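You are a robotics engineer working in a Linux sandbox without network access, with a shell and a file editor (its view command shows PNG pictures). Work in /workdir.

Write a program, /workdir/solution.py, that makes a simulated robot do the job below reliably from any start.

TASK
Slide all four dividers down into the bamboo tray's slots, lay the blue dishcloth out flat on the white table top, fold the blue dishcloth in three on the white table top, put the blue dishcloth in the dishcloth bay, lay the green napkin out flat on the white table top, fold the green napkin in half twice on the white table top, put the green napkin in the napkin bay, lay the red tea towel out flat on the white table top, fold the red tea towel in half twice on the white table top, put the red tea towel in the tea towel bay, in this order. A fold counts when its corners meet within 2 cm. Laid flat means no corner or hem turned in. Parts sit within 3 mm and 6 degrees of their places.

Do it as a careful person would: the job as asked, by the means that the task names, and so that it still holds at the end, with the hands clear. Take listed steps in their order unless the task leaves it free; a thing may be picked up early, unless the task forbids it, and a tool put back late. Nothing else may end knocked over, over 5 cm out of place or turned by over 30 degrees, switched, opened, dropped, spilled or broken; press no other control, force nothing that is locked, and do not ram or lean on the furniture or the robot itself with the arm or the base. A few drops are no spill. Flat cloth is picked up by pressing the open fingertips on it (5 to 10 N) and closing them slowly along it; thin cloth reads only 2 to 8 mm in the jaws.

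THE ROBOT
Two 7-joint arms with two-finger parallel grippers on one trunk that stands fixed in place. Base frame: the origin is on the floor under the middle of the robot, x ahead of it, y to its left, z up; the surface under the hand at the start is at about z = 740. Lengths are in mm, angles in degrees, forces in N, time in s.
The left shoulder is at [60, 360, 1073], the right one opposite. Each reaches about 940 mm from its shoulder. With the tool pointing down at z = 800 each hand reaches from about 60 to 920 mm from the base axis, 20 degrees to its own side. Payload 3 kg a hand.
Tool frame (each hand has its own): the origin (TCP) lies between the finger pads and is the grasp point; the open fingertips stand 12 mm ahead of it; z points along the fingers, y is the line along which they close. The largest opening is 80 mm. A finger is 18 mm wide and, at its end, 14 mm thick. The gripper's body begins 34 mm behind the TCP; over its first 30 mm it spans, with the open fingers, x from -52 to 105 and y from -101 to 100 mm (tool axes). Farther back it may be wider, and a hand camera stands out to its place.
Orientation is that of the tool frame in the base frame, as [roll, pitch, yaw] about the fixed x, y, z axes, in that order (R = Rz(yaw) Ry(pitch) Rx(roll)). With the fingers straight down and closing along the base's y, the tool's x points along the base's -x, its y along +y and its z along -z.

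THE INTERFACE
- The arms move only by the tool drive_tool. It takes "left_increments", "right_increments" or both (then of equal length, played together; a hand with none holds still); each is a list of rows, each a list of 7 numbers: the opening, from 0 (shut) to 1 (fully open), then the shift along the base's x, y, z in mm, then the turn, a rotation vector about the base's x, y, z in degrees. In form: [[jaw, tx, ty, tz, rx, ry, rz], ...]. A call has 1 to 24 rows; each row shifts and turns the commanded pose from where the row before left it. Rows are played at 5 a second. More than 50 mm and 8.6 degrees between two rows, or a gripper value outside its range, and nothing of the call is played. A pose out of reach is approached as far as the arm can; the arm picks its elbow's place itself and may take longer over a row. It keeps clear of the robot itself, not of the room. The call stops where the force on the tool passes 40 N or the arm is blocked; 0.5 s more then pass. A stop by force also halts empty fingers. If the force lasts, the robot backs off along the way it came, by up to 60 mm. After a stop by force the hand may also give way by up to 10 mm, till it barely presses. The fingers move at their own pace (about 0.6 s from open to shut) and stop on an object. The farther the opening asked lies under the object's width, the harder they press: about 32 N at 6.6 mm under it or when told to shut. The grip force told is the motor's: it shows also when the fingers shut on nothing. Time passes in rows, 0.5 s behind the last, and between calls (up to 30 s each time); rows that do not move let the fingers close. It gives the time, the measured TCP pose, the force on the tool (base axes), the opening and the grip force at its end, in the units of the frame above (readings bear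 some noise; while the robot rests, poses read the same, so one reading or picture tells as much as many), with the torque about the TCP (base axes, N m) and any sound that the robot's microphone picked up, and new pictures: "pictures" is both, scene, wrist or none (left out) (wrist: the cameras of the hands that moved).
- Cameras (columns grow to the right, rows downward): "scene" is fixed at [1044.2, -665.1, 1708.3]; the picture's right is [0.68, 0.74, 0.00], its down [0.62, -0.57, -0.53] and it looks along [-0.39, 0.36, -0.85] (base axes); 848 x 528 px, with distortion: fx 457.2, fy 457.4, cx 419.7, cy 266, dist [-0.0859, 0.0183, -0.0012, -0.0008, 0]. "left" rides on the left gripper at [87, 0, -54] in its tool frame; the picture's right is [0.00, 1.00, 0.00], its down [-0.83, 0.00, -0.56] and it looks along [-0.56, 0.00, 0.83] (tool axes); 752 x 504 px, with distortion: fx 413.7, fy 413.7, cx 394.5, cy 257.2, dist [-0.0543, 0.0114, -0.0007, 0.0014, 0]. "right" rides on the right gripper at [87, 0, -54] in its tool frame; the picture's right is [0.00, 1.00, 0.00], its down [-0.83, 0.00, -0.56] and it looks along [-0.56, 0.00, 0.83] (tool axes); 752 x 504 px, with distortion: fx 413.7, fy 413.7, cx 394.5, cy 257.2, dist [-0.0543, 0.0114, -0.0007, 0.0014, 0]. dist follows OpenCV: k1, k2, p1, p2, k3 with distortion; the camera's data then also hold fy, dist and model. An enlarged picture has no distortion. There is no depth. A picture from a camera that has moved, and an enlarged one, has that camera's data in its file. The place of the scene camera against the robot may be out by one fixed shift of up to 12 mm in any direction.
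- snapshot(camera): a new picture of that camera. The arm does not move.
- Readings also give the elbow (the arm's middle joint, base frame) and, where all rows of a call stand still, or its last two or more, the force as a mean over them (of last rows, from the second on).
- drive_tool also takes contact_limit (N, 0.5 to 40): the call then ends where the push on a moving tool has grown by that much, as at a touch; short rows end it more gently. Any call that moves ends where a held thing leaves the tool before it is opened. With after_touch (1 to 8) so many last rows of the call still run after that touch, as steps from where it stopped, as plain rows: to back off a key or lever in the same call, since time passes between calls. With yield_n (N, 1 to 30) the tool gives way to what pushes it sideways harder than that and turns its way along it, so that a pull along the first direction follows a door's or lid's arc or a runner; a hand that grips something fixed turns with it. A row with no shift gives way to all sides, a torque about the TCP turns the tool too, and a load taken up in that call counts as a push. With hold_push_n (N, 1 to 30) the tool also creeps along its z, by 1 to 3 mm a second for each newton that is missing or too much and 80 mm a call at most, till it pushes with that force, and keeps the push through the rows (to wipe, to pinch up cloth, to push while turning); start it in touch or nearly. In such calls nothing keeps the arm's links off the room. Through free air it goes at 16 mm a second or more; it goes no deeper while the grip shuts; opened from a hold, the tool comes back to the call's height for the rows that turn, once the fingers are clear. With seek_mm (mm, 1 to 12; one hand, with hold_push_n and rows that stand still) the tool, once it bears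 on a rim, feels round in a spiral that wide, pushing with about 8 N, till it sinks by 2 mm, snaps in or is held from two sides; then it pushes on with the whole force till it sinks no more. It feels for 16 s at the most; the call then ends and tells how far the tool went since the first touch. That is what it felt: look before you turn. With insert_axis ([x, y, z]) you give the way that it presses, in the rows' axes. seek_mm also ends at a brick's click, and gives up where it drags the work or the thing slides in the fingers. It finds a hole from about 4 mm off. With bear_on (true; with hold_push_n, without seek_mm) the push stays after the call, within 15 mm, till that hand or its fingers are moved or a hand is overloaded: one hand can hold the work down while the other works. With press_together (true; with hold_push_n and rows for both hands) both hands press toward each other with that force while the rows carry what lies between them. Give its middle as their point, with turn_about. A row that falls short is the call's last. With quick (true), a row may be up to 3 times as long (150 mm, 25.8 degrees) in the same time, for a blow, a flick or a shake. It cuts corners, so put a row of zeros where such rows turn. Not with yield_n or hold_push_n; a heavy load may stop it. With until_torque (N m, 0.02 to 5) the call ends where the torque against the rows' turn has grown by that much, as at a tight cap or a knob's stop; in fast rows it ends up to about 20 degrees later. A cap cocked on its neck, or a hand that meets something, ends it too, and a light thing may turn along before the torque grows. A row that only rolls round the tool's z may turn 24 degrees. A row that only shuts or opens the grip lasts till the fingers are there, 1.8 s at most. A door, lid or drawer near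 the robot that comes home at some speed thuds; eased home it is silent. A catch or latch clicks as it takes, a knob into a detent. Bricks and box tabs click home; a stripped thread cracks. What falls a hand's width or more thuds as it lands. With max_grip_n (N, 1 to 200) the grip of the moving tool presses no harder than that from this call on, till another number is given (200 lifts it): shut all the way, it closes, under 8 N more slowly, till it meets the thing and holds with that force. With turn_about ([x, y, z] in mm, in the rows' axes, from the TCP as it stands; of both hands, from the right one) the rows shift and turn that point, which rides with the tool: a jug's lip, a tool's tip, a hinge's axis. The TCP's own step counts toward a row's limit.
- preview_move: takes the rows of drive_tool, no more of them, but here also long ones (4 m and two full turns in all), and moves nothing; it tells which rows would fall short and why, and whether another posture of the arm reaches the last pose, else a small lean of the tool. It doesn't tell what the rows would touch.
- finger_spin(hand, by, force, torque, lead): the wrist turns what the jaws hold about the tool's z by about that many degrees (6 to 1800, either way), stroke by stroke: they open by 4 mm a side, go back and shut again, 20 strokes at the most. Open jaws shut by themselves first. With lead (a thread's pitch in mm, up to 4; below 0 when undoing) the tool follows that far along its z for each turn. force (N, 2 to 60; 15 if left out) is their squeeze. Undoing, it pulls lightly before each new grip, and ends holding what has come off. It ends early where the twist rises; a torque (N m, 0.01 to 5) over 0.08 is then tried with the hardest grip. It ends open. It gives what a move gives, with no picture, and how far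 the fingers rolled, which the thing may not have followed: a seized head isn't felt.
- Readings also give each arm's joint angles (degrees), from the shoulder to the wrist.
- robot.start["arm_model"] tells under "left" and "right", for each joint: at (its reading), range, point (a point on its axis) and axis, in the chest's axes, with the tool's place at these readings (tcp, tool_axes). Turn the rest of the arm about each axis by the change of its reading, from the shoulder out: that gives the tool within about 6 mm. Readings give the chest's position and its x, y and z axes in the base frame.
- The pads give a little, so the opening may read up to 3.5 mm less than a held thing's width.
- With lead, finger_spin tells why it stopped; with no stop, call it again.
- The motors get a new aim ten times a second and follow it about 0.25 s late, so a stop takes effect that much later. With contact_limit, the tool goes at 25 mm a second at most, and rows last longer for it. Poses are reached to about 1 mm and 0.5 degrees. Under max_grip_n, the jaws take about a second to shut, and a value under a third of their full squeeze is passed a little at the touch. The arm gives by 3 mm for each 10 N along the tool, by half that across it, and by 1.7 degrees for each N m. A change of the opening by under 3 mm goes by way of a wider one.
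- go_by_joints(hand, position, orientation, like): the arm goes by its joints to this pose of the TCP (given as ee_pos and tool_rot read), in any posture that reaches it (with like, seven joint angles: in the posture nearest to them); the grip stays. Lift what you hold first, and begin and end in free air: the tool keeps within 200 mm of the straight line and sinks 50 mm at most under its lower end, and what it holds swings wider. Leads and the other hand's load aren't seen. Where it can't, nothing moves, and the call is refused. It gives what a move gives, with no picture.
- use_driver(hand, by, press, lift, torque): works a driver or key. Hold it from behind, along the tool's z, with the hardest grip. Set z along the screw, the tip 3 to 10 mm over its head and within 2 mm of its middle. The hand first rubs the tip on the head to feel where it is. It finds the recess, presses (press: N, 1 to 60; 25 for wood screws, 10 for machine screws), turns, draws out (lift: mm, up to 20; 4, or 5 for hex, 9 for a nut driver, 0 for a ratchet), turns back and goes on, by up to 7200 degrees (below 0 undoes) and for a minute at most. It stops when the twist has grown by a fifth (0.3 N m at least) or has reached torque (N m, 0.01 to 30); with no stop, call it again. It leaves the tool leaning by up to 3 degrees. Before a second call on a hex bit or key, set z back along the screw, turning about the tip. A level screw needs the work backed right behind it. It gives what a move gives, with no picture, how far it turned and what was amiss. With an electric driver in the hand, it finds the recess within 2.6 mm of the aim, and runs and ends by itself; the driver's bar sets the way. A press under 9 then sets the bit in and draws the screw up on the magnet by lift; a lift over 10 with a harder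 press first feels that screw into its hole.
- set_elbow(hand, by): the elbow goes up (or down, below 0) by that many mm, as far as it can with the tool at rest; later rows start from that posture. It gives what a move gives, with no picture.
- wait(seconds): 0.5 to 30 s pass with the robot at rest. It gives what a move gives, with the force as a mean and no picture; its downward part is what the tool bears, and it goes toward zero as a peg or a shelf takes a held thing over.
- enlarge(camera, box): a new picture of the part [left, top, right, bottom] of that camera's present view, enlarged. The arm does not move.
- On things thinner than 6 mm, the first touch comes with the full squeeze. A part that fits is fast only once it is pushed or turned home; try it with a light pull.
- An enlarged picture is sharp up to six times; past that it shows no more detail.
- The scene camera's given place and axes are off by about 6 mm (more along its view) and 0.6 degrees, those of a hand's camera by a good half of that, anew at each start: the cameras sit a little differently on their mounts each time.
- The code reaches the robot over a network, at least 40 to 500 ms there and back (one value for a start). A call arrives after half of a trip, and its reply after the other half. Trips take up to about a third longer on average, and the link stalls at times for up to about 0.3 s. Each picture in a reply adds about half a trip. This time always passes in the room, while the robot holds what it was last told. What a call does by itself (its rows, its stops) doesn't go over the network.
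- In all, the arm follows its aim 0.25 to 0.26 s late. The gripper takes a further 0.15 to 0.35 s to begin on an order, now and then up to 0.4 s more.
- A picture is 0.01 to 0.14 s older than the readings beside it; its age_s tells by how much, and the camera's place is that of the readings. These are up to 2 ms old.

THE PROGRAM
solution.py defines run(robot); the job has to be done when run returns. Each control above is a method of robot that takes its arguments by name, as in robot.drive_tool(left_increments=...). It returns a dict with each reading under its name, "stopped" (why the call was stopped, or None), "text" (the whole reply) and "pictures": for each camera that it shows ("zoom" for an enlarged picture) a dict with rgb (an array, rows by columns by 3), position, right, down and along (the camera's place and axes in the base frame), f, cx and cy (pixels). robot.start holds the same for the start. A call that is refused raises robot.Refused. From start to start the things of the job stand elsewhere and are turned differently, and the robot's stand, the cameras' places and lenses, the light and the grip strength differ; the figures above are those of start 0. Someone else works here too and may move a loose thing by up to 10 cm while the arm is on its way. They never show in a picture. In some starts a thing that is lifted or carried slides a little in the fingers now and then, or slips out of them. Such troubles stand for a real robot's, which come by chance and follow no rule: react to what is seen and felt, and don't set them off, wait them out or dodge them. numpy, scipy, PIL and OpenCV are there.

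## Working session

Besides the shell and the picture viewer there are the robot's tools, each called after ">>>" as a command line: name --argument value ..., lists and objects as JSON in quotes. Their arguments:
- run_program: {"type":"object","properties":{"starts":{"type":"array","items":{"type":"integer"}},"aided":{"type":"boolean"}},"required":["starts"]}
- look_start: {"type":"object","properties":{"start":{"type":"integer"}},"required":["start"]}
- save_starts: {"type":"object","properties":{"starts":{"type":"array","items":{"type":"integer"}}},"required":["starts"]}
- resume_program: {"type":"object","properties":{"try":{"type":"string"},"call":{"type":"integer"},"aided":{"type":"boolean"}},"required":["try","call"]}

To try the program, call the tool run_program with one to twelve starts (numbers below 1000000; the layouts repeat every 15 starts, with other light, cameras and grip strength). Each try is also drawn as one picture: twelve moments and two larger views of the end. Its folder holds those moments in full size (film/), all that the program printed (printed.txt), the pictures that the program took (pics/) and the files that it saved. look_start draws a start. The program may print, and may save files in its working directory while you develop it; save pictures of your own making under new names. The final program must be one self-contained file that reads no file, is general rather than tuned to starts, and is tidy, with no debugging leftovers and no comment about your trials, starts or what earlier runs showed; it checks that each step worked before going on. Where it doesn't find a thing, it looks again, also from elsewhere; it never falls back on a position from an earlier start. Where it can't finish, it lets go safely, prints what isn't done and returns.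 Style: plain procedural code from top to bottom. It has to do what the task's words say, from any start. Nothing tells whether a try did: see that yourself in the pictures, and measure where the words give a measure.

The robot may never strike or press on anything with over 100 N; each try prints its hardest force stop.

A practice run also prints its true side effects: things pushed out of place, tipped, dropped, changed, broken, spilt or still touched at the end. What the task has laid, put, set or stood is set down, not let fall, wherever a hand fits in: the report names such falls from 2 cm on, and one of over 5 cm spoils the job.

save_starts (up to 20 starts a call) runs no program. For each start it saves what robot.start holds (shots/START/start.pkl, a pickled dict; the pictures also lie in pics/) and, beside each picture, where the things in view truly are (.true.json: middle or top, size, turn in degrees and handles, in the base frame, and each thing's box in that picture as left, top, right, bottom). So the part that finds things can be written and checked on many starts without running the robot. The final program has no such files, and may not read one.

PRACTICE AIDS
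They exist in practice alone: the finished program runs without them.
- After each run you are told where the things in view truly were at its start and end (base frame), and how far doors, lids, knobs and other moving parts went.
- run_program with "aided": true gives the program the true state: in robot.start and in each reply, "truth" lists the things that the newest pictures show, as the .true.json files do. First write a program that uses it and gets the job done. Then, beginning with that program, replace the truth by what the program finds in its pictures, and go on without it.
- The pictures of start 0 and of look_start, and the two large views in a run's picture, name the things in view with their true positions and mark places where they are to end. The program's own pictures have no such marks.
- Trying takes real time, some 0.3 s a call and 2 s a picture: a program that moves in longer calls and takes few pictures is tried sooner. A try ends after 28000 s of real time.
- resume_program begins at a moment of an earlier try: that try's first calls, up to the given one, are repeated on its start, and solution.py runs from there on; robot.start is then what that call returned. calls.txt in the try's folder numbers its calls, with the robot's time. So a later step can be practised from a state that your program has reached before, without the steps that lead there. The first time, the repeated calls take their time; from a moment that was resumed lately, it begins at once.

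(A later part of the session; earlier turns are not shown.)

```bash
cd /workdir && cat src/h_folding.py src/i_run.py exp10.py exp9.py dev.py
```

```text
# ---------------------------------------------------------------- folding a cloth and putting it in its bay

FARTHEST_BAY = 735.0


def bay_place(name, inward=TRAY_WIDTH / 2, z=TABLE):
    """A point on the middle line of the cloth's bay, this far in from the outside of the tray's left wall."""
    return placed(state["tray"], [BAYS[name][0] * state["way round"], TRAY_WIDTH / 2 - inward, z - TABLE])


def grip_across(corners, share, inset=11):
    """The poses for pinching a cloth at its left and right side, this share of the way along it; None if out of reach.

    inset is how far in from its side the right hand pinches."""
    right, left = corners[0] + share * (corners[1] - corners[0]), corners[3] + share * (corners[2] - corners[3])
    axis = axis_from(right, left)
    spots = {"left": at(left - 11 * heading(axis), TABLE), "right": at(right + inset * heading(axis), TABLE)}
    leans = hem_leans(axis, np.linalg.norm(spots["left"] - spots["right"]))
    poses = {hand: (spot, leaning(hand, spot, *leans[hand], most=36)) for hand, spot in spots.items()}
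    return poses if -15 < axis < 195 and all(R is not None for _, R in poses.values()) else None


def first_fold_grip(name, outline):
    """The poses for pinching a flat cloth to fold it along its long sides; None where it lies badly for that."""
    corners, (short, long) = quadrangle_of(outline), CLOTHS[name]["sides"]
    if CLOTHS[name]["thirds"]:
        return grip_across(corners, 2 / 3) if abs(axis_from(*corners[[0, 3]]) - 90) < 25 else None
    turned = [np.roll(corners, k, 0) for k in (0, 1, -1)]
    grips = [grip_across(c, 1 / 2 + state.get("bias", 5) / short) for c in turned if side_lengths(c)[3] > long - 30]
    return next((grip for grip in grips if grip), None)


def take_across(poses, gap, force):
    """Pinch with both hands and try the hold. Gives the span, the middle and the axis of the line between them, or None."""
    if not poses:
        return None
    if pinch(poses, dict.fromkeys(HANDS, gap), force):
        left, right = (at(position(hand) - over([0, 0], orientation(hand)), TABLE) for hand in HANDS)
        rise(HANDS, 10)
        note("across", [opening(h) for h in HANDS], left - poses["left"][0], right - poses["right"][0], [state["reply"][h + "_force"] for h in HANDS])
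        return np.linalg.norm(left - right) + 1, (left + right) / 2, axis_from(right, left)
    go(both(*[way(hand, jaw=gap, rows=5) for hand in HANDS]), hold_push_n=5)
    rise(HANDS)
    return None


def fold_in_three(name, outline, gap):
    """Carry the line two thirds of the way in over to the near hem, so that the cloth lies in three layers."""
    line = take_across(first_fold_grip(name, outline), gap, 8)
    if line:
        span, middle, axis = line
        third = CLOTHS[name]["sides"][0] / 3
        radius = third - gap / 2
        arc = ((15 - third, 18), (-0.4 * radius, 0.7 * radius), (0.3 * radius, 0.75 * radius), (0.75 * radius, 0.5 * radius), (radius - 3, 13))
        lay_crease(gap, axis + 90, *[hold(span, middle + (third + s) * heading(axis + 90), height, axis, speed=80) for s, height in arc])
    state["facing"] = 90
    return middle_of(outline)


def lay_crease(gap, outward, *ways):
    """Carry the pinched crease along the waypoints and undo the pinch; a cloth that doesn't get there is just set down."""
    if both_hold():
        go(*ways)
        note("down", [(opening(h), state["reply"][h + "_force"]) for h in HANDS], (state["reply"]["stopped"] or "")[:60])
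        watch("down", 70)
    if both_hold() and all(np.linalg.norm(position(hand) - ways[-1][hand][0]) < 25 for hand in HANDS):
        release(HANDS, outward, gap)
    else:
        set_down_cloth()


def fold_once(name, outline, gap):
    """Lift the cloth by its middle line till both halves hang, and draw them down on the table, crease first.

    The strip is laid aslant, so that both hands fit at its middle."""
    short, place, back = CLOTHS[name]["sides"][0], work_place(665, 20), heading(-45)
    line = take_across(first_fold_grip(name, outline), gap, 8)
    if line:
        span, middle, axis = line
        free, crease = (short - gap) / 2, place - (short / 4 - gap / 2) * back
        start = crease + (free + 45) * back
        go(*swing(span, (middle, free + 25, axis), (start, free + 25, 45), speed=130), hold(span, start, free + 15, 45, rows=4))
        path = ((free + 20, free - 10), (free / 2 + 32, free / 2 + 5), (40, 25), (0, 7))
        lay_crease(gap, 135, *[hold(span, crease + s * back, height, 45, speed=120) for s, height in path])
    return place


def fold_again(name, outline, gap):
    """Lift the strip by its middle, and draw both halves over the table's near edge, which lays them on one another."""
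    edge, long = state["edge"], CLOTHS[name]["sides"][1]
    crease = work_place(np.clip(bay_place(name)[0], edge + long / 2 + 50, FARTHEST_BAY - 15))
    line = take_across(grip_across(seen_along(quadrangle_of(outline), 45), 1 / 2 - state.get("bias2", 3) / long, 20), gap, 9)
    if line:
        span, middle, axis = line
        height, brink = (long - gap) / 2 + 25, work_place(edge - 115)
        go(*swing(span, (middle, height, axis), (work_place(580), height, 90), speed=130))
        watch("lifted", 80)
        lay_crease(gap, 0, hold(span, brink, height, 90, speed=200), hold(span, brink, 10, 90, speed=200), hold(span, brink, 10, 90, rows=2),
                   hold(span, work_place(edge - 35), 9, 90, speed=100), hold(span, work_place(edge + 25), 8, 90, speed=60),
                   hold(span, work_place(edge + 60), 10, 90, speed=130), hold(span, crease, 9, 90, speed=130))
    state["facing"] = 180
    return crease - [long / 4, 0, 0]


def take_crease(edge, inward):
    """Pinch a folded cloth at the middle of its last crease: one finger rests on it, the other pushes the crease to that."""
    gap, u = 40, heading(inward)
    if press_on({"right": (edge + 12 * u, tool(inward - 90))}, {"right": gap}, 3):
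        p = aim("right")[0]
        go(way("right", jaw=gap * 7 / 8), way("right", p + 14 * u, jaw=0, rows=7), way("right", p + 16 * u),
           way("right", rows=2), hold_push_n=3)
    note("crease", position("right"), opening("right"), state["reply"]["stopped"])
    return has_cloth("right")


def tow(name, inward, trail):
    """Tow the held cloth over the table and the tray's wall into its bay.

    The hand turns as the cloth trails behind it, and swings wide to bring the tail in line with the bay."""
    p, R, _ = aim("right")
    offset, tail = yaw_and_swing("right", R)[0] - inward, at(p, TABLE) + trail * heading(inward)
    end, across = TRAY_WIDTH / 2 + 0.45 * trail + 5, heading(state["tray"][3])
    depths, heights = (-100, -25, 30, 0.6 * end, end - 25, end), (p[2] - TABLE + 16, 90, 90, 63, 38, 24)
    ways, p = [way("right", p + 12 * UP, speed=60)], at(p, TABLE)
    depth = TRAY_WIDTH / 2 - own_axes(state["tray"], p)[1]
    while depth < end - 1:
        wide = np.clip(0.6 * (bay_place(name) - tail) @ across, -45, 45) * np.clip(-depth / 120, 0, 1)
        p = p + min(23, end - depth) * unit(bay_place(name, depth + 60) + wide * across - p)
        depth, tail = TRAY_WIDTH / 2 - own_axes(state["tray"], p)[1], p + trail * unit(tail - p)
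        ways.append(way("right", p + np.interp(depth, depths, heights) * UP, tool(bearing(tail - p) + offset), speed=120))
    go(*ways)
    state["facing"] = yaw_and_swing("right", orientation("right"))[0] - offset
    watch("towed", 70)


def put_in_bay(name, near):
    """Bring the bay within reach, and tow the folded cloth into it."""
    if locate_tray() is not None and bay_place(name)[0] > FARTHEST_BAY + 10:
        slide_tray(state["tray"] - [bay_place(name)[0] - FARTHEST_BAY, 0, 0, 0, 0, 0])
        locate_tray()
    outline, _ = find_cloth(name, near, 380)
    if outline is None:
        return
    corners = seen_along(quadrangle_of(outline), state["facing"])
    edge, tail = at(corners[[0, 3]].mean(0), TABLE), at(corners[[1, 2]].mean(0), TABLE)
    inward, length = bearing(tail - edge) % 360, np.linalg.norm(tail - edge)
    if CLOTHS[name]["thirds"]:
        if pinch({"right": (edge + 20 * heading(inward), tool(inward))}, {"right": 80}, 9):
            tow(name, inward, length - 20)
        let_go(["right"], 50)
    else:
        if take_crease(edge, inward):
            tow(name, inward, length - 30)
        release(["right"], state["facing"] - 180, 40)


def fits_size(outline, width, length, slack):
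    """Whether an outline is a rectangle of this size, closely enough for the corners of its layers to meet."""
    corners = quadrangle_of(outline)
    sides = side_lengths(corners)
    misfits = [sides - [a, b, a, b] for a, b in ((width, length), (length, width))]
    return any(-20 * slack < m.min() and m.max() < 14 * slack for m in misfits) and max(departure(outline, corners)) < 14 * slack


def stage_of(name, outline, slack):
    """How far a cloth has come, as far as its outline tells."""
    short, long = CLOTHS[name]["sides"]
    folded = (short / 3, long) if CLOTHS[name]["thirds"] else (short / 2, long / 2)
    if inside_tray(outline).any():
        in_bay = (np.abs((outline - bay_place(name)) @ axes_of(state["tray"]))[:, :2] < [BAYS[name][1] / 2 + 8, 156]).all()
        return "in its bay" if in_bay and fits_size(outline, *folded, slack + 0.4) else "crumpled"
    if fits_size(outline, *folded, slack):
        return "folded"
    if fits_size(outline, short / 2, long, slack + 0.2):
        return "folded once"
    return "flat" if is_flat(name, outline) else "crumpled"


def put_away(name):
    """Lay a cloth flat, fold it and put it in its bay. A step that fails is repeated; a spoilt fold is begun anew."""
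    stages = ["crumpled", "flat"] + ["folded once"] * (not CLOTHS[name]["thirds"]) + ["folded", "in its bay"]
    stage, near, repeats, setbacks = "crumpled", work_place(700, 250), 0, 0
    while stage != "in its bay" and setbacks < 6:
        if stage == "crumpled":
            outline = lay_out_flat(name, near, setbacks > 0)
        else:
            if stage == "folded":
                put_in_bay(name, near)
                near = bay_place(name)
            elif stage == "folded once":
                near = fold_again(name, outline, 56 + 7 * repeats)
            elif CLOTHS[name]["thirds"]:
                near = fold_in_three(name, outline, CLOTHS[name]["gap"] + 5 * repeats)
            else:
                near = fold_once(name, outline, CLOTHS[name]["gap"] + 5 * repeats)
            outline, _ = find_cloth(name, near, 400)
        if outline is None:
            break
        shown, near = stage_of(name, outline, 1 + 0.12 * setbacks), middle_of(outline)
        shot("%s > %s" % (stage, shown), outline, marks=quadrangle_of(outline), fold=True)
        if shown == stages[stages.index(stage) + 1]:
            stage, repeats = shown, 0
        elif shown == stage and repeats < 2:
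            repeats += 1
        else:
            stage, repeats, setbacks = "crumpled", 0, setbacks + 1
    return stage


# ---------------------------------------------------------------- the job

def do_job(undone):
    """Work through the job in its order, striking each step that is done from the list."""
    if not survey():
        return
    state["home"] = state["tray"].copy()
    filled = put_in_dividers()
    put_tray_back()
    if not filled:
        return
    undone.pop(0)
    calibrate_left_camera()
    names = list(CLOTHS)
    for k, name in enumerate(names):
        clear_work_area(names[k + 1:])
        if put_away(name) != "in its bay":
            break
        undone.pop(0)
    put_tray_back()


def run(robot):
    begin(robot)
    undone = ["slide the dividers into the tray's slots"] + [f"lay out and fold the {name} and put it in its bay" for name in CLOTHS]
    try:
        do_job(undone)
    except robot.Refused as refusal:
        print("Stopped, since a move was refused:", refusal)
    set_down_cloth()
    go(both(*map(park, HANDS)))
    for step in undone:
        print("Not done:", step)
import sys, time, os, traceback
sys.path.insert(0, '/workdir')
import dev, rs
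dev.load_src(globals()); dev.hooks(globals())
def take_end(outline, gap, depth, force, tilt, shift):
    corners = seen_along(quadrangle_of(outline), 45)
    right, left = at(corners[0], TABLE), at(corners[3], TABLE)
    axis = axis_from(right, left); u = heading(axis - 90)
    spots = {"left": left - 3 * heading(axis) + depth * u, "right": right + 5 * heading(axis) + depth * u}
    leans = hem_leans(axis, np.linalg.norm(spots["left"] - spots["right"]))
    poses = {h: (s, turn(heading(axis), -tilt) @ leaning(h, s, *leans[h], most=36)) for h, s in spots.items()}
    press_on(poses, dict.fromkeys(HANDS, gap), force)
    z = [position(h)[2] for h in HANDS]
    p = {h: aim(h)[0] for h in HANDS}
    go(both(*[way(h, jaw=gap * 7 / 8) for h in HANDS]), both(*[way(h, p[h] + 0.88 * shift * u, jaw=0, rows=7) for h in HANDS]),
       both(*[way(h, p[h] + shift * u) for h in HANDS]), both(*[way(h, rows=2) for h in HANDS]), hold_push_n=force)
    l, r = (at(position(h) - over([0, 0], orientation(h)), TABLE) for h in HANDS)
    note('end', z, [position(h)[2] for h in HANDS], [opening(h) for h in HANDS], l - spots['left'], r - spots['right'], state['reply']['stopped'])
    return np.linalg.norm(l - r) + 1, (l + r) / 2, axis_from(r, l)
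def see(name, near, tag):
    outline, _ = find_cloth(name, near, 400); shot(tag, outline, marks=quadrangle_of(outline), fold=True); return outline
def zigzag(name, span, middle, axis, bite):
    edge, long = state['edge'], CLOTHS[name]['sides'][1]
    free = long - bite; height = free + 25; u = heading(axis - 90)
    go(hold(span, middle + 0.3 * free * u, 0.6 * free, axis, speed=150), *swing(span, (middle + 0.75 * free * u, height, axis), (work_place(600), height, 90), speed=150))
    rs.wrists(globals(), 'hung'); watch('hung', 120)
    tail = edge + 50 if long < 300 else edge + 25; far = tail + free
    go(hold(span, work_place(edge - 50), height, 90, speed=200), hold(span, work_place(edge - 50), 0.6 * free, 90, speed=200), hold(span, work_place(edge - 50), 0.6 * free, 90, rows=3),
       hold(span, work_place(edge + 0.5 * free), 35, 90, speed=150), hold(span, work_place(far), 14, 90, speed=150))
    watch('drawn', 120)
    crease = tail + long / 2; radius = far - crease
    go(*[hold(span, work_place(crease + s * radius), h, 90, speed=120) for s, h in ((0.6, 0.5 * radius), (0, 0.7 * radius), (-0.6, 0.5 * radius), (-0.92, 18), (-1, 9))])
    rs.wrists(globals(), 'down'); watch('down', 80)
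    release(HANDS, 180, 40)
    return work_place(tail + long / 4)
def run(robot):
    robot = rs.setup(globals(), robot, '034_start138'); name = 'green napkin'
    state['watched'] = ('hung', 'drawn', 'down')
    try:
        near = work_place(665, 20)
        outline = see(name, near, 'start')
        if not fits_size(outline, 125, 250, 1.5): return
        variants = [(40, 12, 4, 0, 16), (40, 12, 6, 2.5, 16), (56, 10, 8, 1, 0), (40, 12, 7, 1.5, 16)]
        for k, v in enumerate(variants):
            span, middle, axis = take_end(outline, *v)
            if k == len(variants) - 1: break
            go(hold(span, middle + 15 * heading(axis - 90), 55, axis, speed=100))
            rs.wrists(globals(), str(v))
            go(hold(span, middle, 4, axis, speed=100))
            release(HANDS, axis + 90, v[0])
            outline = see(name, near, str(v))
        near = zigzag(name, span, middle, axis, 30)
        outline = see(name, near, 'folded'); close_up(middle_of(outline), 120, 't')
    except Exception:
        note(traceback.format_exc())
import sys, time, os, traceback
sys.path.insert(0, '/workdir')
import dev
dev.load_src(globals()); dev.hooks(globals())
plain_shot = shot
def shot(tag, outline, corners=(), marks=(), fold=False):
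    plain_shot(tag, outline, corners, marks, fold)
    if fold and outline is not None:
        if not tag.startswith('crumpled'):
            close_up(middle_of(outline), 0.62 * np.ptp(outline, axis=0).max() + 40, 't')
        if tag.startswith(('folded once >', 'folded >')) and np.ptp(outline, axis=0).max() < 260:
            q = quadrangle_of(outline); corner = q[0] if tag.startswith('folded once') else q[3]
            if tag.startswith('folded once'):
                look('right', corner + [25, 25, 0], 170, 45, tilts=(48,)); close_up(corner + [35, 35, 0], 230, 'o')
        if tag.endswith('> flat'):
            state['cycle'] = c = state.get('cycle', state['k'] // 2) + 1
            state.update({'bias': (4, 7)[c % 2], 'bias2': (3, 7)[c // 2 % 2]}); note('VARIANT', {v: state[v] for v in ('bias', 'bias2')})
        state['robot'].cap = max(state['robot'].cap, min(state['robot'].now + 110, 950)) if not tag.endswith(('crumpled', 'bay')) else state['robot'].cap
def run(robot):
    robot = dev.Logged(robot); begin(robot)
    k = state['k'] = int(os.getcwd().split('start')[-1])
    names = list(CLOTHS); n = 1 + k % 2
    state['watched'] = ('lifted', 'down', 'towed'); state['close ups'] = True
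    try:
        survey(); state['home'] = state['tray'].copy()
        robot.cap = 450
        try:
            note('DIVIDERS', put_in_dividers()); put_tray_back()
        except dev.Cap:
            robot.cap = 1e9; note('DIVIDERS capped'); let_go(HANDS)
        robot.cap = 1e9
        calibrate_left_camera()
        for other in names[:n]: dev.bin_cloth(globals(), other)
        robot.cap = 740
        for j in range(n, 3):
            if robot.now > 600 and j > n: break
            note('CLOTH', names[j])
            clear_work_area(names[j + 1:])
            result = put_away(names[j]); note('RESULT', names[j], result)
            if result != 'in its bay': break
        robot.cap = 1e9
        put_tray_back()
    except dev.Cap:
        note('CAPPED')
    except Exception:
        note(traceback.format_exc())
"""Development helpers: loads the source parts into one namespace and logs the calls."""
import glob, time, json, os, pickle
import numpy as np, cv2
def load_src(ns, parts=None):
    for f in sorted(glob.glob('/workdir/src/*.py')):
        if parts is None or os.path.basename(f)[0] in parts:
            exec(compile(open(f).read(), f, 'exec'), ns)
class Logged:
    def __init__(s, robot):
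        s.r = robot; s.start = robot.start; s.Refused = robot.Refused; s.t0 = time.time(); s.n = 0; s.now = 0; s.cap = 1e9
        s.log = open('calls.log', 'w'); s.truth = robot.start.get('truth')
    def __getattr__(s, name):
        def call(**kw):
            if s.now > s.cap: raise Cap()
            r = getattr(s.r, name)(**kw); s.n += 1; s.now = r.get('time') or s.now
            if r.get('truth'): s.truth = r['truth']
            opts = {k: v for k, v in kw.items() if 'increments' not in k}
            hs = [h for h in ('left', 'right') if h + '_increments' in kw]
            nrows = len(kw[hs[0] + '_increments']) if hs else 0
            line = '%d real %.0f sim %s %s rows %d %s' % (s.n, time.time() - s.t0, r.get('time'), name, nrows, opts)
            for h in hs:
                line += ' | %s %s %s f %s w %s' % (h[0], r[h + '_ee_pos'], r[h + '_tool_rot'], r.get(h + '_mean force', r[h + '_force']), r[h + '_grip_width']) + ' j ' + str([round(a) for a in r[h + '_joint angles']])
            if hs:
                tail = r['text'].split('chest axes')[-1].split('\n', 1)
                if len(tail) > 1: line += ' || ' + tail[1].replace('\n', ' / ')[:170]
                odd = [l for l in r['text'].split('chest axes')[0].split('\n') if l and not l.startswith(('time', 'left_', 'right_', 'chest')) and 'joints allow' not in l]
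                if odd: line += ' ## ' + ' / '.join(odd)[:250]
            s.log.write(line + '\n'); s.log.flush()
            return r
        return call
def things(truth, name): return [t for t in truth if t['name'] == name]
def load(f):
    c = json.load(open(f[:-4] + '.json'))
    c = {k: (np.array(v) if isinstance(v, list) else v) for k, v in c.items()}
    c['rgb'] = cv2.imread(f)[..., ::-1].copy()
    return c
def top(ns, cam, box, z=742, step=1.0, grid=True):
    im = ns['sample'](cam['rgb'], ns['project'](cam, ns['plane_grid'](box, z, step)))[..., ::-1].copy()
    if grid:
        for x in range(int(np.ceil(box[0] / 50) * 50), int(box[1]), 50):
            r = int((x - box[0]) / step); cv2.putText(im, str(x), (0, r + 4), 0, 0.35, (0, 0, 255), 1)
            for y in range(int(np.ceil(box[2] / 50) * 50), int(box[3]), 50):
                c = int((y - box[2]) / step); cv2.drawMarker(im, (c, r), (0, 0, 0), cv2.MARKER_CROSS, 3)
        for y in range(int(np.ceil(box[2] / 50) * 50), int(box[3]), 50):
            cv2.putText(im, str(y), (int((y - box[2]) / step) - 10, 10), 0, 0.35, (0, 0, 255), 1)
    return im
def quiet(ns):
    """Send the program's prints to notes.txt."""
    import builtins
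    f = open('notes.txt', 'w'); np.set_printoptions(precision=2, suppress=True, linewidth=200)
    def p(*a):
        r = ns['state'].get('robot'); builtins.print('[%s]' % getattr(r, 'n', ''), *a, file=f, flush=True)
    ns['print'] = p; cv2.setNumThreads(1)
def draw(ns, view, outline, corners=(), marks=(), text='', half=None):
    c = (outline.min(0) + outline.max(0)) / 2; h = half or max(np.ptp(outline, axis=0).max() / 2 + 25, 130)
    box = (c[0] - h, c[0] + h, c[1] - h, c[1] + h); k = 2 * h / 460
    im = top(ns, view, box, 742, k)
    px = lambda p: (int((p[1] - box[2]) / k), int((p[0] - box[0]) / k))
    for p in outline[::3]: cv2.circle(im, px(p), 0, (0, 255, 255))
    for q in corners:
        if q['rating'] > 0.04:
            cv2.line(im, px(q['tip']), px(q['tip'] - 10 * ns['heading'](q['inward'])), (0, 0, 0), 1)
            cv2.putText(im, '%d/%d' % (q['rating'] * 100, q['angle']), px(q['tip'] - 14 * ns['heading'](q['inward']) - [0, 10, 0]), 0, 0.45, (160, 0, 160), 1)
    for p in marks: cv2.circle(im, px(p), 8, (0, 200, 255), 2)
    cv2.putText(im, text, (30, 30), 0, 0.55, (0, 0, 0), 2)
    return im[:460, :460]
class Cap(Exception): pass
def dump_dividers(ns):
    """Practice only: get the dividers out of the work area by the true state."""
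    st, go, way, tool, at = ns['state'], ns['go'], ns['way'], ns['tool'], ns['at']
    y = st['tray'][1]
    for rep in range(3):
        ns['look']('right', (640, y + 330), 480, 90)
        ds = [d for d in things(st['robot'].truth, 'tray divider') if d['centre'][1] > y + 200 and d['centre'][2] > 700]
        if not ds: break
        for d in sorted(ds, key=lambda d: d['centre'][0]):
            p = at(d['centre'], max(d['centre'][2] + 10, 754)); a = d['yaw'] % 180
            lean = next((l for l in range(0, 40, 2) if ns['reach_margin']('right', p, tool(a, l, a - 90)) > 0), 40)
            R = tool(a, lean, a - 90)
            go(way('right', p - 70 * R[:, 2], R, 44 if d['centre'][2] > 755 else 70, speed=600), way('right', p, speed=200), way('right', jaw=0))
            go(way('right', p + [-20, 0, 100], speed=300), way('right', [560 + 10 * ds.index(d), y - 200, 880], tool(0), speed=600), way('right', jaw=70))
def bin_cloth(ns, name, to=None):
    st, go, way, at = ns['state'], ns['go'], ns['way'], ns['at']
    t = things(st['robot'].start['truth'], name)[0]; p = at(t['centre'], 760)
    h = 'left' if to is not None else 'right'
    if h == 'right' and ns['reach_margin'](h, p, ns['DOWN']) < -30:
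        bin_cloth(ns, name, np.array([620., 0, 0])); p = np.array([620., 0, 760])
    yaw = ns['tool'](-90 * ns['SIDE'][h])
    go(ns['both'](ns['carry'](h, p + [0, 0, 90], yaw, jaw=70, speed=500), ns['park'](ns['OTHER'][h])), ns['carry'](h, p + [0, 0, 6], yaw, speed=150), way(h, jaw=0))
    to = np.array([560 + 170 * (name[0] == 'g'), st['tray'][1] - 255, 0]) if to is None else to
    go(ns['carry'](h, at(p, 990), yaw), ns['carry'](h, at(to, 990), yaw, speed=400), ns['carry'](h, at(to, 835), yaw), way(h, jaw=70), ns['carry'](h, at(to, 950), yaw, speed=400))
def sweep_dividers(ns):
    """Practice only: shove the dividers off the near edge, by the true state."""
    st, go, way, tool, at = ns['state'], ns['go'], ns['way'], ns['tool'], ns['at']
    y = st['tray'][1]
    ds = [d for d in things(st['robot'].start['truth'], 'tray divider')]
    for rep in range(3):
        if not ds: break
        d = max(ds, key=lambda d: d['centre'][0]); x = d['centre'][0] + abs(np.cos(np.radians(d['yaw']))) * 60 + 30
        yy = d['centre'][1] if rep else np.mean([e['centre'][1] for e in ds])
        R = ns['reaching']('right', np.array([x, yy, 775]), tool(0))
        go(way('right', [x, yy, 850], R, 80, speed=600), way('right', [x, yy, 772], speed=300), way('right', [min(x, 780), yy, 770], tool(0), speed=240), way('right', [435, yy, 770], speed=240), way('right', [435, yy, 900], speed=600))
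        ns['look']('right', (640, y + 330), 480, 90)
        ds = [d for d in things(st['robot'].truth, 'tray divider') if d['centre'][1] > y + 190 and d['centre'][2] > 700]

def resumed(ns, robot, edge=460, y=-505):
    robot = Logged(robot); ns['begin'](robot); st = ns['state']
    st.update(edge=edge, tray=np.array([752., y, 740, 0, 0, 0]), drop=5, n=0, k=0, bite=0, press=7, watch=lambda tag: None); st['way round'] = 1
    return robot
def zoom(ns, p, half=110):
    st = ns['state']; cam = st['scene']; c = ns['project'](cam, np.array(p, float))
    r = st['robot'].enlarge(camera='scene', box=[int(max(c[0] - half, 0)), int(max(c[1] - half * 0.62, 0)), int(min(c[0] + half, 848)), int(min(c[1] + half * 0.62, 528))])
    st['z'] = st.get('z', 0) + 1
    cv2.imwrite('z%02d.png' % st['z'], r['pictures']['zoom']['rgb'][..., ::-1])
def restore(ns, folder):
    """Practice only: the calibration that an earlier try printed."""
    import re
    st = ns['state']
    for line in open('/workdir/runs/%s/notes.txt' % folder):
        groups = [np.array(g.split(), float) for g in re.findall(r'\[([-0-9. e]+)\]', line)[1:]]
        if ' calibrated ' in line:
            st['tray'] = groups[0]; st['mount']['right'] = groups[1]; st['edge'] = float(line.split()[-1])
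        elif re.match(r'\[\d+\] left \d+ \[', line): st['mount']['left'] = groups[0]

def hooks(ns, to_file=True):
    """note, shot and watch for the development lines of src/."""
    import builtins
    st = ns['state']; f = open('notes.txt', 'w') if to_file else None
    np.set_printoptions(precision=1, suppress=True, linewidth=250, legacy='1.25'); cv2.setNumThreads(1)
    def tidy(a):
        if isinstance(a, (float, np.floating)): return round(float(a), 2)
        if isinstance(a, dict): return {k: tidy(v) for k, v in a.items()}
        if isinstance(a, (list, tuple)): return [tidy(v) for v in a]
        return a
    def note(*a):
        builtins.print('[%s %.0f]' % (getattr(st.get('robot'), 'n', ''), st['reply']['time']), *map(tidy, a), file=f, flush=True)
    plain = ns['view_of']
    def view_of(hand):
        st['view'] = plain(hand); return st['view']
    def shot(tag, outline, corners=(), marks=(), fold=False):
        if outline is None: return note('shot', tag, None)
        st['n'] = st.get('n', 0) + 1; q = ns['quadrangle_of'](outline)
        note('shot', st['n'], tag, 'area', round(ns['area_of'](outline)), 'at', q.mean(0)[:2], ns['side_lengths'](q), np.array(ns['departure'](outline, q)))
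        if 'view' in st:
            cv2.imwrite('%s%02d.png' % ('f' if fold else 'r', st['n']), draw(ns, st['view'], outline, corners, marks, '%s %s' % (st.get('k', ''), tag), 110 if fold and np.ptp(outline, axis=0).max() < 205 else None))
    def watch(tag, half):
        if tag not in st.get('watched', ()): return
        if 'scene' not in st: st['scene'] = st['robot'].snapshot(camera='scene')['pictures']['scene']
        hs = [h for h in ns['HANDS'] if ns['aim'](h)[2] < 5] or ns['HANDS']
        p = np.mean([ns['position'](h) for h in hs], 0); p[2] = (p[2] + 740) / 2
        zoom(ns, p, half); note('watch', tag, st['z'], [ns['opening'](h) for h in hs])
    def close_up(p, half, tag):
        hand = [h for h in ns['HANDS'] if h in st['reply'].get('pictures', {})]
        if 'view' not in st or not st.get('close ups'): return
        hand = min(ns['HANDS'], key=lambda h: np.linalg.norm(ns['position'](h) - st['view']['position']))
        c = ns['project'](st['view'], np.array(p, float)); c = np.clip(c, [half, half * 0.67], [752 - half, 504 - half * 0.67])
        r = st['robot'].enlarge(camera=hand, box=[int(c[0] - half), int(c[1] - half * 0.67), int(c[0] + half), int(c[1] + half * 0.67)])
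        cv2.imwrite('c%02d%s.png' % (st['n'], tag), r['pictures']['zoom']['rgb'][..., ::-1])
    ns.update(close_up=close_up, flaw=lambda p: close_up(p, 70, 'w'))
    ns.update(note=note, print=note, view_of=view_of, shot=shot, watch=watch)

def drop_cloth(ns, name):
    """Practice only: get a cloth out of the way, wherever it is."""
    st, go, way, at = ns['state'], ns['go'], ns['way'], ns['at']
    ns['set_down_cloth']()
    for _ in range(2):
        outline, _ = ns['see_cloth'](name, ns['work_place'](650), 520)
        if outline is None: return
        h = ns['take_heap'](outline, outline.mean(0))
        if h:
            p, R, _ = ns['aim'](h); to = np.array([330., 150 * ns['SIDE'][h], 0])
            go(ns['carry'](h, at(p, 960), R), ns['carry'](h, at(to, 960), R), way(h, at(to, 820)), way(h, jaw=70), way(h, at(to, 1000)))
            return
```

```bash
cd /workdir && for k in 135 137; do echo "== $k"; awk '/CLOTH/{p=1} p' runs/034_start$k/notes.txt | cut -c1-190; done
```

```text
== 135
[95 232] CLOTH red tea towel
[96 236] shot 1 take 0 0.18 area 17339 at [697.  335.9] [ 94.1 229.8 133.9 163.3] [17.4 38.3]
[101 247] pinch {'left': [60, 752.4, 1.6]}
[102 248] held {'left': [1.6, 0]}
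[107 265] shot 2 partner False 0.71 area 46041 at [693.2  23.2] [124.5 441.  200.6 321.4] [43.5 47.2]
[112 280] pinch {'right': [60, 752.2, 2.8]}
[113 280] held {'right': [2.8, 0]}
[116 287] stretched 394 433 [1.6, 2.8] 
[120 297] shot 3 apex False 1.23 area 57647 at [721.4 -67.1] [240.  455.1 217.2 173.7] [24.6  9. ]
[125 313] pinch {'left': [60, 753.7, 2.9]}
[126 314] held {'left': [2.8, 9]}
[129 323] stretched 198 203 [2.8, 3.1] stopped in row 4 (right hand): the force on the tool changed by as muc
[132 329] covered 0.96 True
[135 335] shot 4 draw 0.64 area 61946 at [615.7 -29.2] [316.9 154.9 328.  232.7] [11.   3.3]
[136 338] shot 5 draw 0.64 area 61905 at [614.2 -30. ] [316.9 155.5 327.4 233. ] [9.9 2.7]
[137 340] shot 6 take 1 0.64 area 61603 at [613.4 -31.4] [316.  155.  326.  232.5] [10.3  2.9]
[141 357] pinch {'left': [60, 753.7, 3.5]}
[142 357] held {'left': [3.5, 0]}
[146 374] shot 7 partner False 0.99 area 44018 at [651.    5.4] [165.7 353.4 230.4 302.3] [30.4 30.3]
[150 392] pinch {'right': [60, 755.2, 3.7]}
[151 394] held {'right': [3.2, 0]}
[154 400] stretched 312 327 [3.4, 3.1] stopped in row 5 (left hand): the force on the tool changed by as much
[157 406] covered 0.6 True
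[165 430] shot 8 partner True 0.49 area 28444 at [ 682.  -190.3] [103.6 341.3 144.2 313.1] [19.7 36.5]
[169 440] pinch {'left': [42, 754.4, 2.8]}
[170 441] held {'left': [2.8, 0]}
[173 447] stretched 287 302 [2.8, 3.2] stopped in row 5 (left hand): the force on the tool changed by as much
[176 454] covered 0.61 True
[184 478] shot 9 partner False 1.15 area 37014 at [662.  46.] [153.  417.4 153.  417.4] [73.9 92.8]
[190 489] pinch {'right': [60, 753.5, 3.0]}
[191 490] held {'right': [3.0, 0]}
[194 497] stretched 369 417 [2.5, 3.0] stopped in row 8 (left hand): the force on the tool changed by as much
[198 508] shot 10 apex False 0.95 area 54558 at [736.6 -73.2] [209.9 442.8 178.2 219.8] [36.3 13.5]
[202 528] pinch {'left': [60, 753.6, 2.9]}
[203 530] held {'left': [2.9, 0]}
[206 537] stretched 296 329 [2.9, 2.7] stopped in row 7 (right hand): the force on the tool changed by as muc
[209 544] covered 0.39 True
[217 567] shot 11 partner False 0.95 area 43181 at [ 678.5 -155.6] [182.1 502.8 228.4 183.7] [21.7 68. ]
[222 579] pinch {'left': [60, 752.3, 2.7]}
[223 580] held {'left': [2.2, 0]}
[226 588] stretched 352 434 [2.2, 2.7] 
[230 598] shot 12 apex False 1.24 area 53731 at [728.3 -44. ] [208.6 441.3 171.4 223. ] [32.   6.8]
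[234 613] pinch {'right': [60, 754.7, 3.5]}
[235 614] held {'right': [3.6, 0]}
[238 621] stretched 213 229 [2.2, 3.5] stopped in row 5 (left hand): the force on the tool changed by as much
[241 627] covered 0.96 True
[244 634] shot 13 draw 0.80 area 76629 at [610.  -73.2] [295.1 229.6 334.2 263.7] [15.6 20.9]
[245 636] shot 14 draw 0.80 area 76959 at [610.  -74.1] [294.8 230.7 335.  264.6] [15.8 21.3]
[246 638] shot 15 take 2 0.80 area 76737 at [609.9 -74.7] [294.6 230.2 334.2 264.5] [15.4 21.4]
[250 654] pinch {'left': [60, 754.4, 2.8]}
[251 655] held {'left': [2.8, 8]}
[255 671] shot 16 partner False 0.15 area 59367 at [652.8  17.4] [172.6 347.3 219.9 359.7] [35.  42.2]
[259 685] pinch {'right': [60, 753.7, 2.9]}
[260 686] held {'right': [2.5, 0]}
[263 693] stretched 390 432 [2.7, 2.5] stopped in row 6 (left hand): the force on the tool changed by as much
[267 704] shot 17 apex False 0.53 area 53190 at [724.3 -65.2] [239.7 413.4 160.6 207.8] [37.  11.1]
[271 715] pinch {'left': [60, 753.8, 3.0]}
[272 716] held {'left': [2.9, 0]}
[275 723] stretched 211 226 [2.4, 2.7] stopped in row 5 (left hand): the force on the tool changed by as much
[278 730] covered 1.0 True
[281 736] shot 18 draw 0.82 area 78948 at [611.3 -66.6] [315.6 244.3 322.4 257.5] [16.6  8.1]
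[282 738] shot 19 draw 0.82 area 78725 at [612.  -67.8] [313.7 244.6 322.1 257.3] [16.5  8.1]
[283 741] shot 20 take 3 0.82 area 78875 at [611.8 -67.6] [314.4 244.5 322.3 257.9] [16.3  7.8]
[283 741] CAPPED
== 137
[175 417] CLOTH red tea towel
[176 421] shot 1 take 0 0.22 area 21589 at [706.2 312.9] [177.1 194.  177.1 194. ] [ 71.6 100.2]
[180 436] pinch {'left': [60, 754.5, 3.3]}
[181 437] held {'left': [3.5, 0]}
[186 455] shot 2 partner False 0.66 area 38838 at [673.5  71. ] [134.8 346.9 101.5 360.4] [30.5 33. ]
[186 455] unwind right [-38.5, -26.9, 69.7, 130.6, 11.8, 30.0, -153.1]
[191 475] pinch {'right': [60, 753.9, 3.9]}
[192 476] held {'right': [3.9, 0]}
[195 484] stretched 305 328 [3.5, 3.9] stopped in row 6 (left hand): the force on the tool changed by as much
[198 490] covered 0.04 True
[206 513] shot 3 partner True 1.21 area 37901 at [ 679.8 -164. ] [136.5 409.3 161.3 285.1] [42.4 41.9]
[210 528] pinch {'left': [42, 754.0, 2.4]}
[211 529] held {'left': [2.4, 1]}
[214 535] stretched 315 356 [2.4, 4.1] stopped in row 8 (left hand): the force on the tool changed by as much
[217 542] covered 0.38 True
[225 564] shot 4 partner False 1.23 area 29563 at [689.   30.1] [132.3 403.1 132.3 403.1] [ 66.  103.5]
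[231 575] pinch {'right': [60, 752.3, 2.8]}
[232 576] held {'right': [2.8, 0]}
[235 583] stretched 371 431 [2.4, 2.6] 
[239 594] shot 5 apex False 0.96 area 56296 at [720.1 -38.1] [251.  455.2 150.5 221.6] [34.7  8.6]
[243 610] pinch {'left': [60, 753.9, 2.9]}
[244 611] held {'left': [2.9, 0]}
[247 618] stretched 221 221 [3.0, 2.5] stopped in row 4 (left hand): the force on the tool changed by as much
[250 624] covered 0.99 True
[253 630] shot 6 draw 0.82 area 79095 at [617.1 -44.2] [321.9 265.9 324.9 242.6] [41.8 58.4]
[254 632] shot 7 draw 0.82 area 78895 at [618.1 -43.7] [321.2 265.7 324.2 243.2] [41.4 57.9]
[255 634] shot 8 take 1 0.82 area 78871 at [617.6 -44. ] [321.4 265.4 324.4 243.3] [40.8 58.1]
[260 645] pinch {'left': [60, 752.4, 1.8]}
[261 646] held {'left': [1.8, 0]}
[265 661] shot 9 partner False 1.00 area 43929 at [671.8   5.1] [163.  465.4 163.  465.4] [ 80.6 128.3]
[269 674] pinch {'right': [60, 754.3, 3.3]}
[270 675] held {'right': [3.2, 0]}
[273 682] stretched 324 323 [1.8, 3.2] stopped in row 4 (left hand): the force on the tool changed by as much
[276 688] covered 0.16 True
[284 711] shot 10 partner True 1.10 area 32077 at [ 701.  -175.2] [142.9 290.6 118.  319.9] [17.2 18. ]
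[288 719] pinch {'left': [42, 754.9, 3.2]}
[289 720] held {'left': [3.0, 0]}
[292 726] stretched 287 301 [3.0, 3.0] stopped in row 5 (left hand): the force on the tool changed by as much
[295 732] covered 0.12 True
[299 743] CAPPED
```

```bash
cd /workdir && for k in 141 143 133; do echo "== $k"; awk '/CLOTH/{p=1} p' runs/034_start$k/notes.txt | cut -c1-190 | tail -n 75; done
```

```text
== 141
[157 425] CLOTH red tea towel
[158 430] shot 1 take 0 0.21 area 20099 at [681.  432.5] [125.8 305.2  81.5 190.5] [19.4 39. ]
[162 444] pinch {'left': [60, 752.5, 2.8]}
[163 446] held {'left': [2.8, 0]}
[168 464] shot 2 partner False 0.88 area 29709 at [697.7 181.3] [142.6 331.1 142.6 331.1] [70.9 94.4]
[172 475] pinch {'right': [60, 753.9, 3.4]}
[173 476] held {'right': [3.4, 0]}
[176 486] stretched 273 389 [2.8, 3.0] stopped in row 16 (left hand): the force on the tool changed by as muc
[180 498] shot 3 apex False 1.20 area 42012 at [785.1  30.3] [229.2 331.4 229.2 331.4] [114.4 157.2]
[185 520] shot 4 partner False 1.20 area 27133 at [691.6 -46.8] [105.  439.8 105.  439.8] [48.7 63.9]
[190 532] pinch {'left': [60, 752.2, 2.9]}
[191 533] held {'left': [2.9, 0]}
[194 540] stretched 366 413 [2.9, 3.0] stopped in row 9 (left hand): the force on the tool changed by as much
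[198 550] shot 5 apex False 0.51 area 43254 at [724.4  74.2] [154.9 454.5 154.9 454.5] [ 77.4 127.5]
[202 566] pinch {'right': [60, 754.3, 3.2]}
[203 567] held {'right': [2.6, 0]}
[206 575] stretched 274 284 [2.9, 2.6] stopped in row 4 (right hand): the force on the tool changed by as muc
[209 582] covered 0.25 True
[217 608] shot 6 partner False 0.51 area 40048 at [682.7 124.1] [135.  455.4 135.  455.4] [65.9 84.3]
[223 625] pinch {'right': [60, 752.3, 2.5]}
[224 626] held {'right': [2.5, 0]}
[227 633] stretched 407 433 [2.9, 2.4] 
[231 646] shot 7 apex False 1.24 area 52497 at [706.3  48.3] [191.8 476.8 191.8 476.8] [ 94.6 136.8]
[235 666] pinch {'left': [60, 753.9, 2.9]}
[236 668] held {'left': [2.9, 0]}
[239 675] stretched 218 223 [2.9, 2.3] stopped in row 4 (left hand): the force on the tool changed by as much
[242 682] covered 1.0 True
[245 688] shot 8 draw 0.84 area 81177 at [611.4  75.9] [320.8 262.5 320.  243.9] [15.3  6.9]
[246 692] shot 9 draw 0.84 area 81225 at [611.7  75.9] [320.7 263.5 319.1 244. ] [13.7  7.8]
[247 694] shot 10 take 1 0.84 area 81210 at [611.5  76.2] [321.  262.9 319.5 243.9] [14.6  8.8]
[251 706] pinch {'left': [60, 753.5, 2.8], 'right': [60, 756.3, 3.4]}
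[252 708] held {'left': [2.8, 0], 'right': [1.9, 0]}
[255 714] stretched 228 221 [2.3, 1.9] stopped in row 3 (left hand): the force on the tool changed by as much
[258 720] covered 1.0 True
[261 728] shot 11 draw 0.84 area 81196 at [599.8  49.1] [328.  272.2 329.9 226.7] [15.6  9.3]
[265 742] drawn 0 {'left': array([111.5,   2. ,   0. ]), 'right': array([75.1, -2. ,  0. ])} None
[265 742] CAPPED
== 143
[119 280] CLOTH red tea towel
[120 284] shot 1 take 0 0.19 area 18553 at [738.8 336.9] [105.4 248.4  65.  209. ] [19.1 14.9]
[124 300] pinch {'left': [60, 753.7, 4.4]}
[125 301] held {'left': [4.4, 0]}
[130 319] shot 2 partner False 0.86 area 36758 at [680.4  67.7] [142.7 398.7 152.8 257.7] [26.5 45.2]
[134 333] pinch {'right': [60, 753.6, 2.3]}
[135 334] held {'right': [2.4, 0]}
[138 342] stretched 313 405 [4.3, 2.4] stopped in row 13 (left hand): the force on the tool changed by as muc
[142 353] shot 3 apex False 1.25 area 50738 at [758.2 -32.3] [269.8 414.4  67.9 269.3] [34.9 33.1]
[146 365] pinch {'left': [60, 753.7, 2.5]}
[147 366] held {'left': [2.6, 0]}
[150 373] stretched 214 216 [2.7, 1.9] stopped in row 4 (left hand): the force on the tool changed by as much
[153 379] covered 1.0 True
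[156 386] shot 4 draw 0.73 area 70237 at [610.4 -57.2] [335.  252.8 307.6 178.5] [50.1 17.6]
[160 397] drawn 0 {'left': array([111.8,   2. ,   0. ]), 'right': array([68.6, -2. ,  0. ])} None
[162 402] shot 5 draw 0.88 area 84539 at [642.5 -63.1] [382.  265.4 340.4 195.2] [46.2  7.3]
[166 413] drawn 0 {'left': array([73.7,  2. ,  0. ]), 'right': array([18.5, -8. ,  0. ])} None
[168 417] shot 6 take 1 0.94 area 90097 at [668.2 -56.5] [377.8 265.9 358.7 223.8] [13.1  6.4]
[172 430] pinch {'right': [60, 754.0, 2.4]}
[173 430] held {'right': [2.4, 0]}
[177 446] shot 7 partner False 0.98 area 58576 at [ 660.  -115.9] [222.2 287.9 308.8 307.3] [22.6 57.6]
[181 462] pinch {'left': [60, 753.7, 2.5]}
[182 463] held {'left': [2.5, 0]}
[185 469] stretched 398 434 [2.5, 2.4] 
[189 480] shot 8 apex False 1.14 area 55990 at [713.4 -42.1] [246.4 444.2 210.5 165.3] [31.4 25.9]
[193 492] pinch {'right': [60, 753.7, 3.0]}
[194 493] held {'right': [3.0, 0]}
[197 500] stretched 315 308 [2.5, 3.0] stopped in row 3 (left hand): the force on the tool changed by as much
[200 506] covered 1.0 True
[203 513] shot 9 draw 0.80 area 76798 at [563.4 -54.5] [216.  373.  229.3 329. ] [28.9 29. ]
[207 523] drawn 0 {'left': array([74.9,  2. ,  0. ]), 'right': array([92.7, -2. ,  0. ])} None
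[209 527] shot 10 take 2 1.00 area 95837 at [616.  -56.2] [262.8 366.7 264.9 365.6] [21.1 26.9]
[213 547] pinch {'left': [60, 753.7, 2.9], 'right': [60, 754.6, 4.1]}
[214 548] held {'left': [3.0, 0], 'right': [3.7, 0]}
[217 554] stretched 312 308 [2.8, 3.5] stopped in row 3 (left hand): the force on the tool changed by as much
[220 560] covered 0.99 True
[223 567] shot 11 draw 0.64 area 61135 at [542.1 -70.1] [156.4 346.4 208.  334.2] [10.   9.6]
[227 579] drawn 0 {'left': array([96.3,  2. ,  0. ]), 'right': array([155.1,  -2. ,   0. ])} None
[229 584] shot 12 take 3 0.96 area 92738 at [617.2 -81.7] [253.2 347.6 266.7 368.5] [18.5 24.1]
[233 600] pinch {'left': [42, 754.1, 0.1], 'right': [42, 753.9, 2.7]}
[234 601] held {'left': [0.1, 0], 'right': [2.7, 0]}
[241 623] shot 13 partner False 0.98 area 45937 at [ 671.4 -116.4] [157.3 510.9 236.5 223.7] [33.4 91.4]
[245 633] pinch {'left': [60, 753.6, 2.8]}
[246 634] held {'left': [2.8, 0]}
[249 640] stretched 384 432 [2.8, 2.4] 
[253 651] shot 14 apex False 1.25 area 52129 at [722.8 -43.4] [210.6 450.8 219.9 177.1] [22.2  9. ]
[257 663] pinch {'right': [60, 754.7, 2.9]}
[258 664] held {'right': [2.9, 0]}
[261 670] stretched 313 328 [2.8, 2.4] stopped in row 5 (right hand): the force on the tool changed by as muc
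[264 677] covered 1.0 True
[267 683] shot 15 draw 0.67 area 64479 at [544.3 -70.6] [174.5 366.8 185.2 356.1] [7.  6.6]
[271 693] drawn 0 {'left': array([115.1,   2. ,   0. ]), 'right': array([133.3,  -2. ,   0. ])} None
[273 698] shot 16 take 4 1.01 area 97605 at [617.3 -73.7] [262.5 369.4 264.4 373.6] [13.9 20.7]
[277 710] pinch {'left': [42, 753.9, 0.2], 'right': [42, 754.1, 2.4]}
[278 711] held {'left': [0.2, 0], 'right': [2.4, 0]}
[285 733] shot 17 partner False 0.80 area 43127 at [ 690.8 -141.2] [143.8 438.4 143.8 438.4] [ 71.3 107. ]
[288 742] CAPPED
== 133
[222 499] CLOTH red tea towel
[223 502] shot 1 take 0 0.23 area 22371 at [693.7 440.6] [ 96.6 237.5 142.6 181.3] [19.9 23.1]
[228 512] pinch {'left': [60, 752.4, 0.0]}
[229 513] held {'left': [0.0, 0]}
[232 517] shot 2 take 0 0.23 area 22229 at [692.1 435.7] [ 87.6 247.7 145.9 180.1] [22.4 25.5]
[232 517] unwind left [59.9, -46.0, -64.6, 138.2, -61.2, 40.7, -149.0]
[238 532] pinch {'left': [60, 752.3, 2.8]}
[239 533] held {'left': [2.8, 0]}
[244 550] shot 3 partner False 0.92 area 35843 at [674.8 192.6] [175.4 214.7 224.3 215.1] [16.  24.2]
[244 550] unwind right [-62.9, -81.9, 72.7, 112.6, 74.6, 68.3, -178.1]
[251 565] pinch {'right': [60, 752.1, 2.5]}
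[252 566] held {'right': [2.5, 0]}
[255 573] stretched 260 313 [2.7, 2.5] stopped in row 9 (left hand): the force on the tool changed by as much
[258 579] covered 0.09 True
[265 599] Traceback (most recent call last):
  File "solution.py", line 39, in run
    result = put_away(names[j]); note('RESULT', names[j], result)
  File "/workdir/src/h_folding.py", line 187, in put_away
    outline = lay_out_flat(name, near, setbacks > 0)
  File "/workdir/src/g_flatten.py", line 321, in lay_out_flat
    length = lay_by_a_side(name, trust, layered)
  File "/workdir/src/g_flatten.py", line 257, in lay_by_a_side
    take_partner(name, held[0], trust, short == long if below else layered and turns % 2 == 1, below)
    ~~~~~~~~~~~~^^^^^^^^^^^^^^^^^^^^^^^^^^^^^^^^^^^^^^^^^^^^^^^^^^^^^^^^^^^^^^^^^^^^^^^^^^^^^^^^^^^^^
  File "/workdir/src/g_flatten.py", line 153, in take_partner
    view = look(hand, (590, spot[1] + 270 * SIDE[hand]), 480, -180 * SIDE[hand], lean_back(holder))
  File "/workdir/src/b_camera.py", line 82, in look
    return view_of(hand)
  File "/workdir/dev.py", line 139, in view_of
    st['view'] = plain(hand); return st['view']
                 ~~~~~^^^^^^
  File "/workdir/src/b_camera.py", line 69, in view_of
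    cam = remounted(state["reply"]["pictures"][hand], state["mount"][hand])
                    ~~~~~~~~~~~~~~~~~~~~~~~~~~^^^^^^
KeyError: 'left'
```

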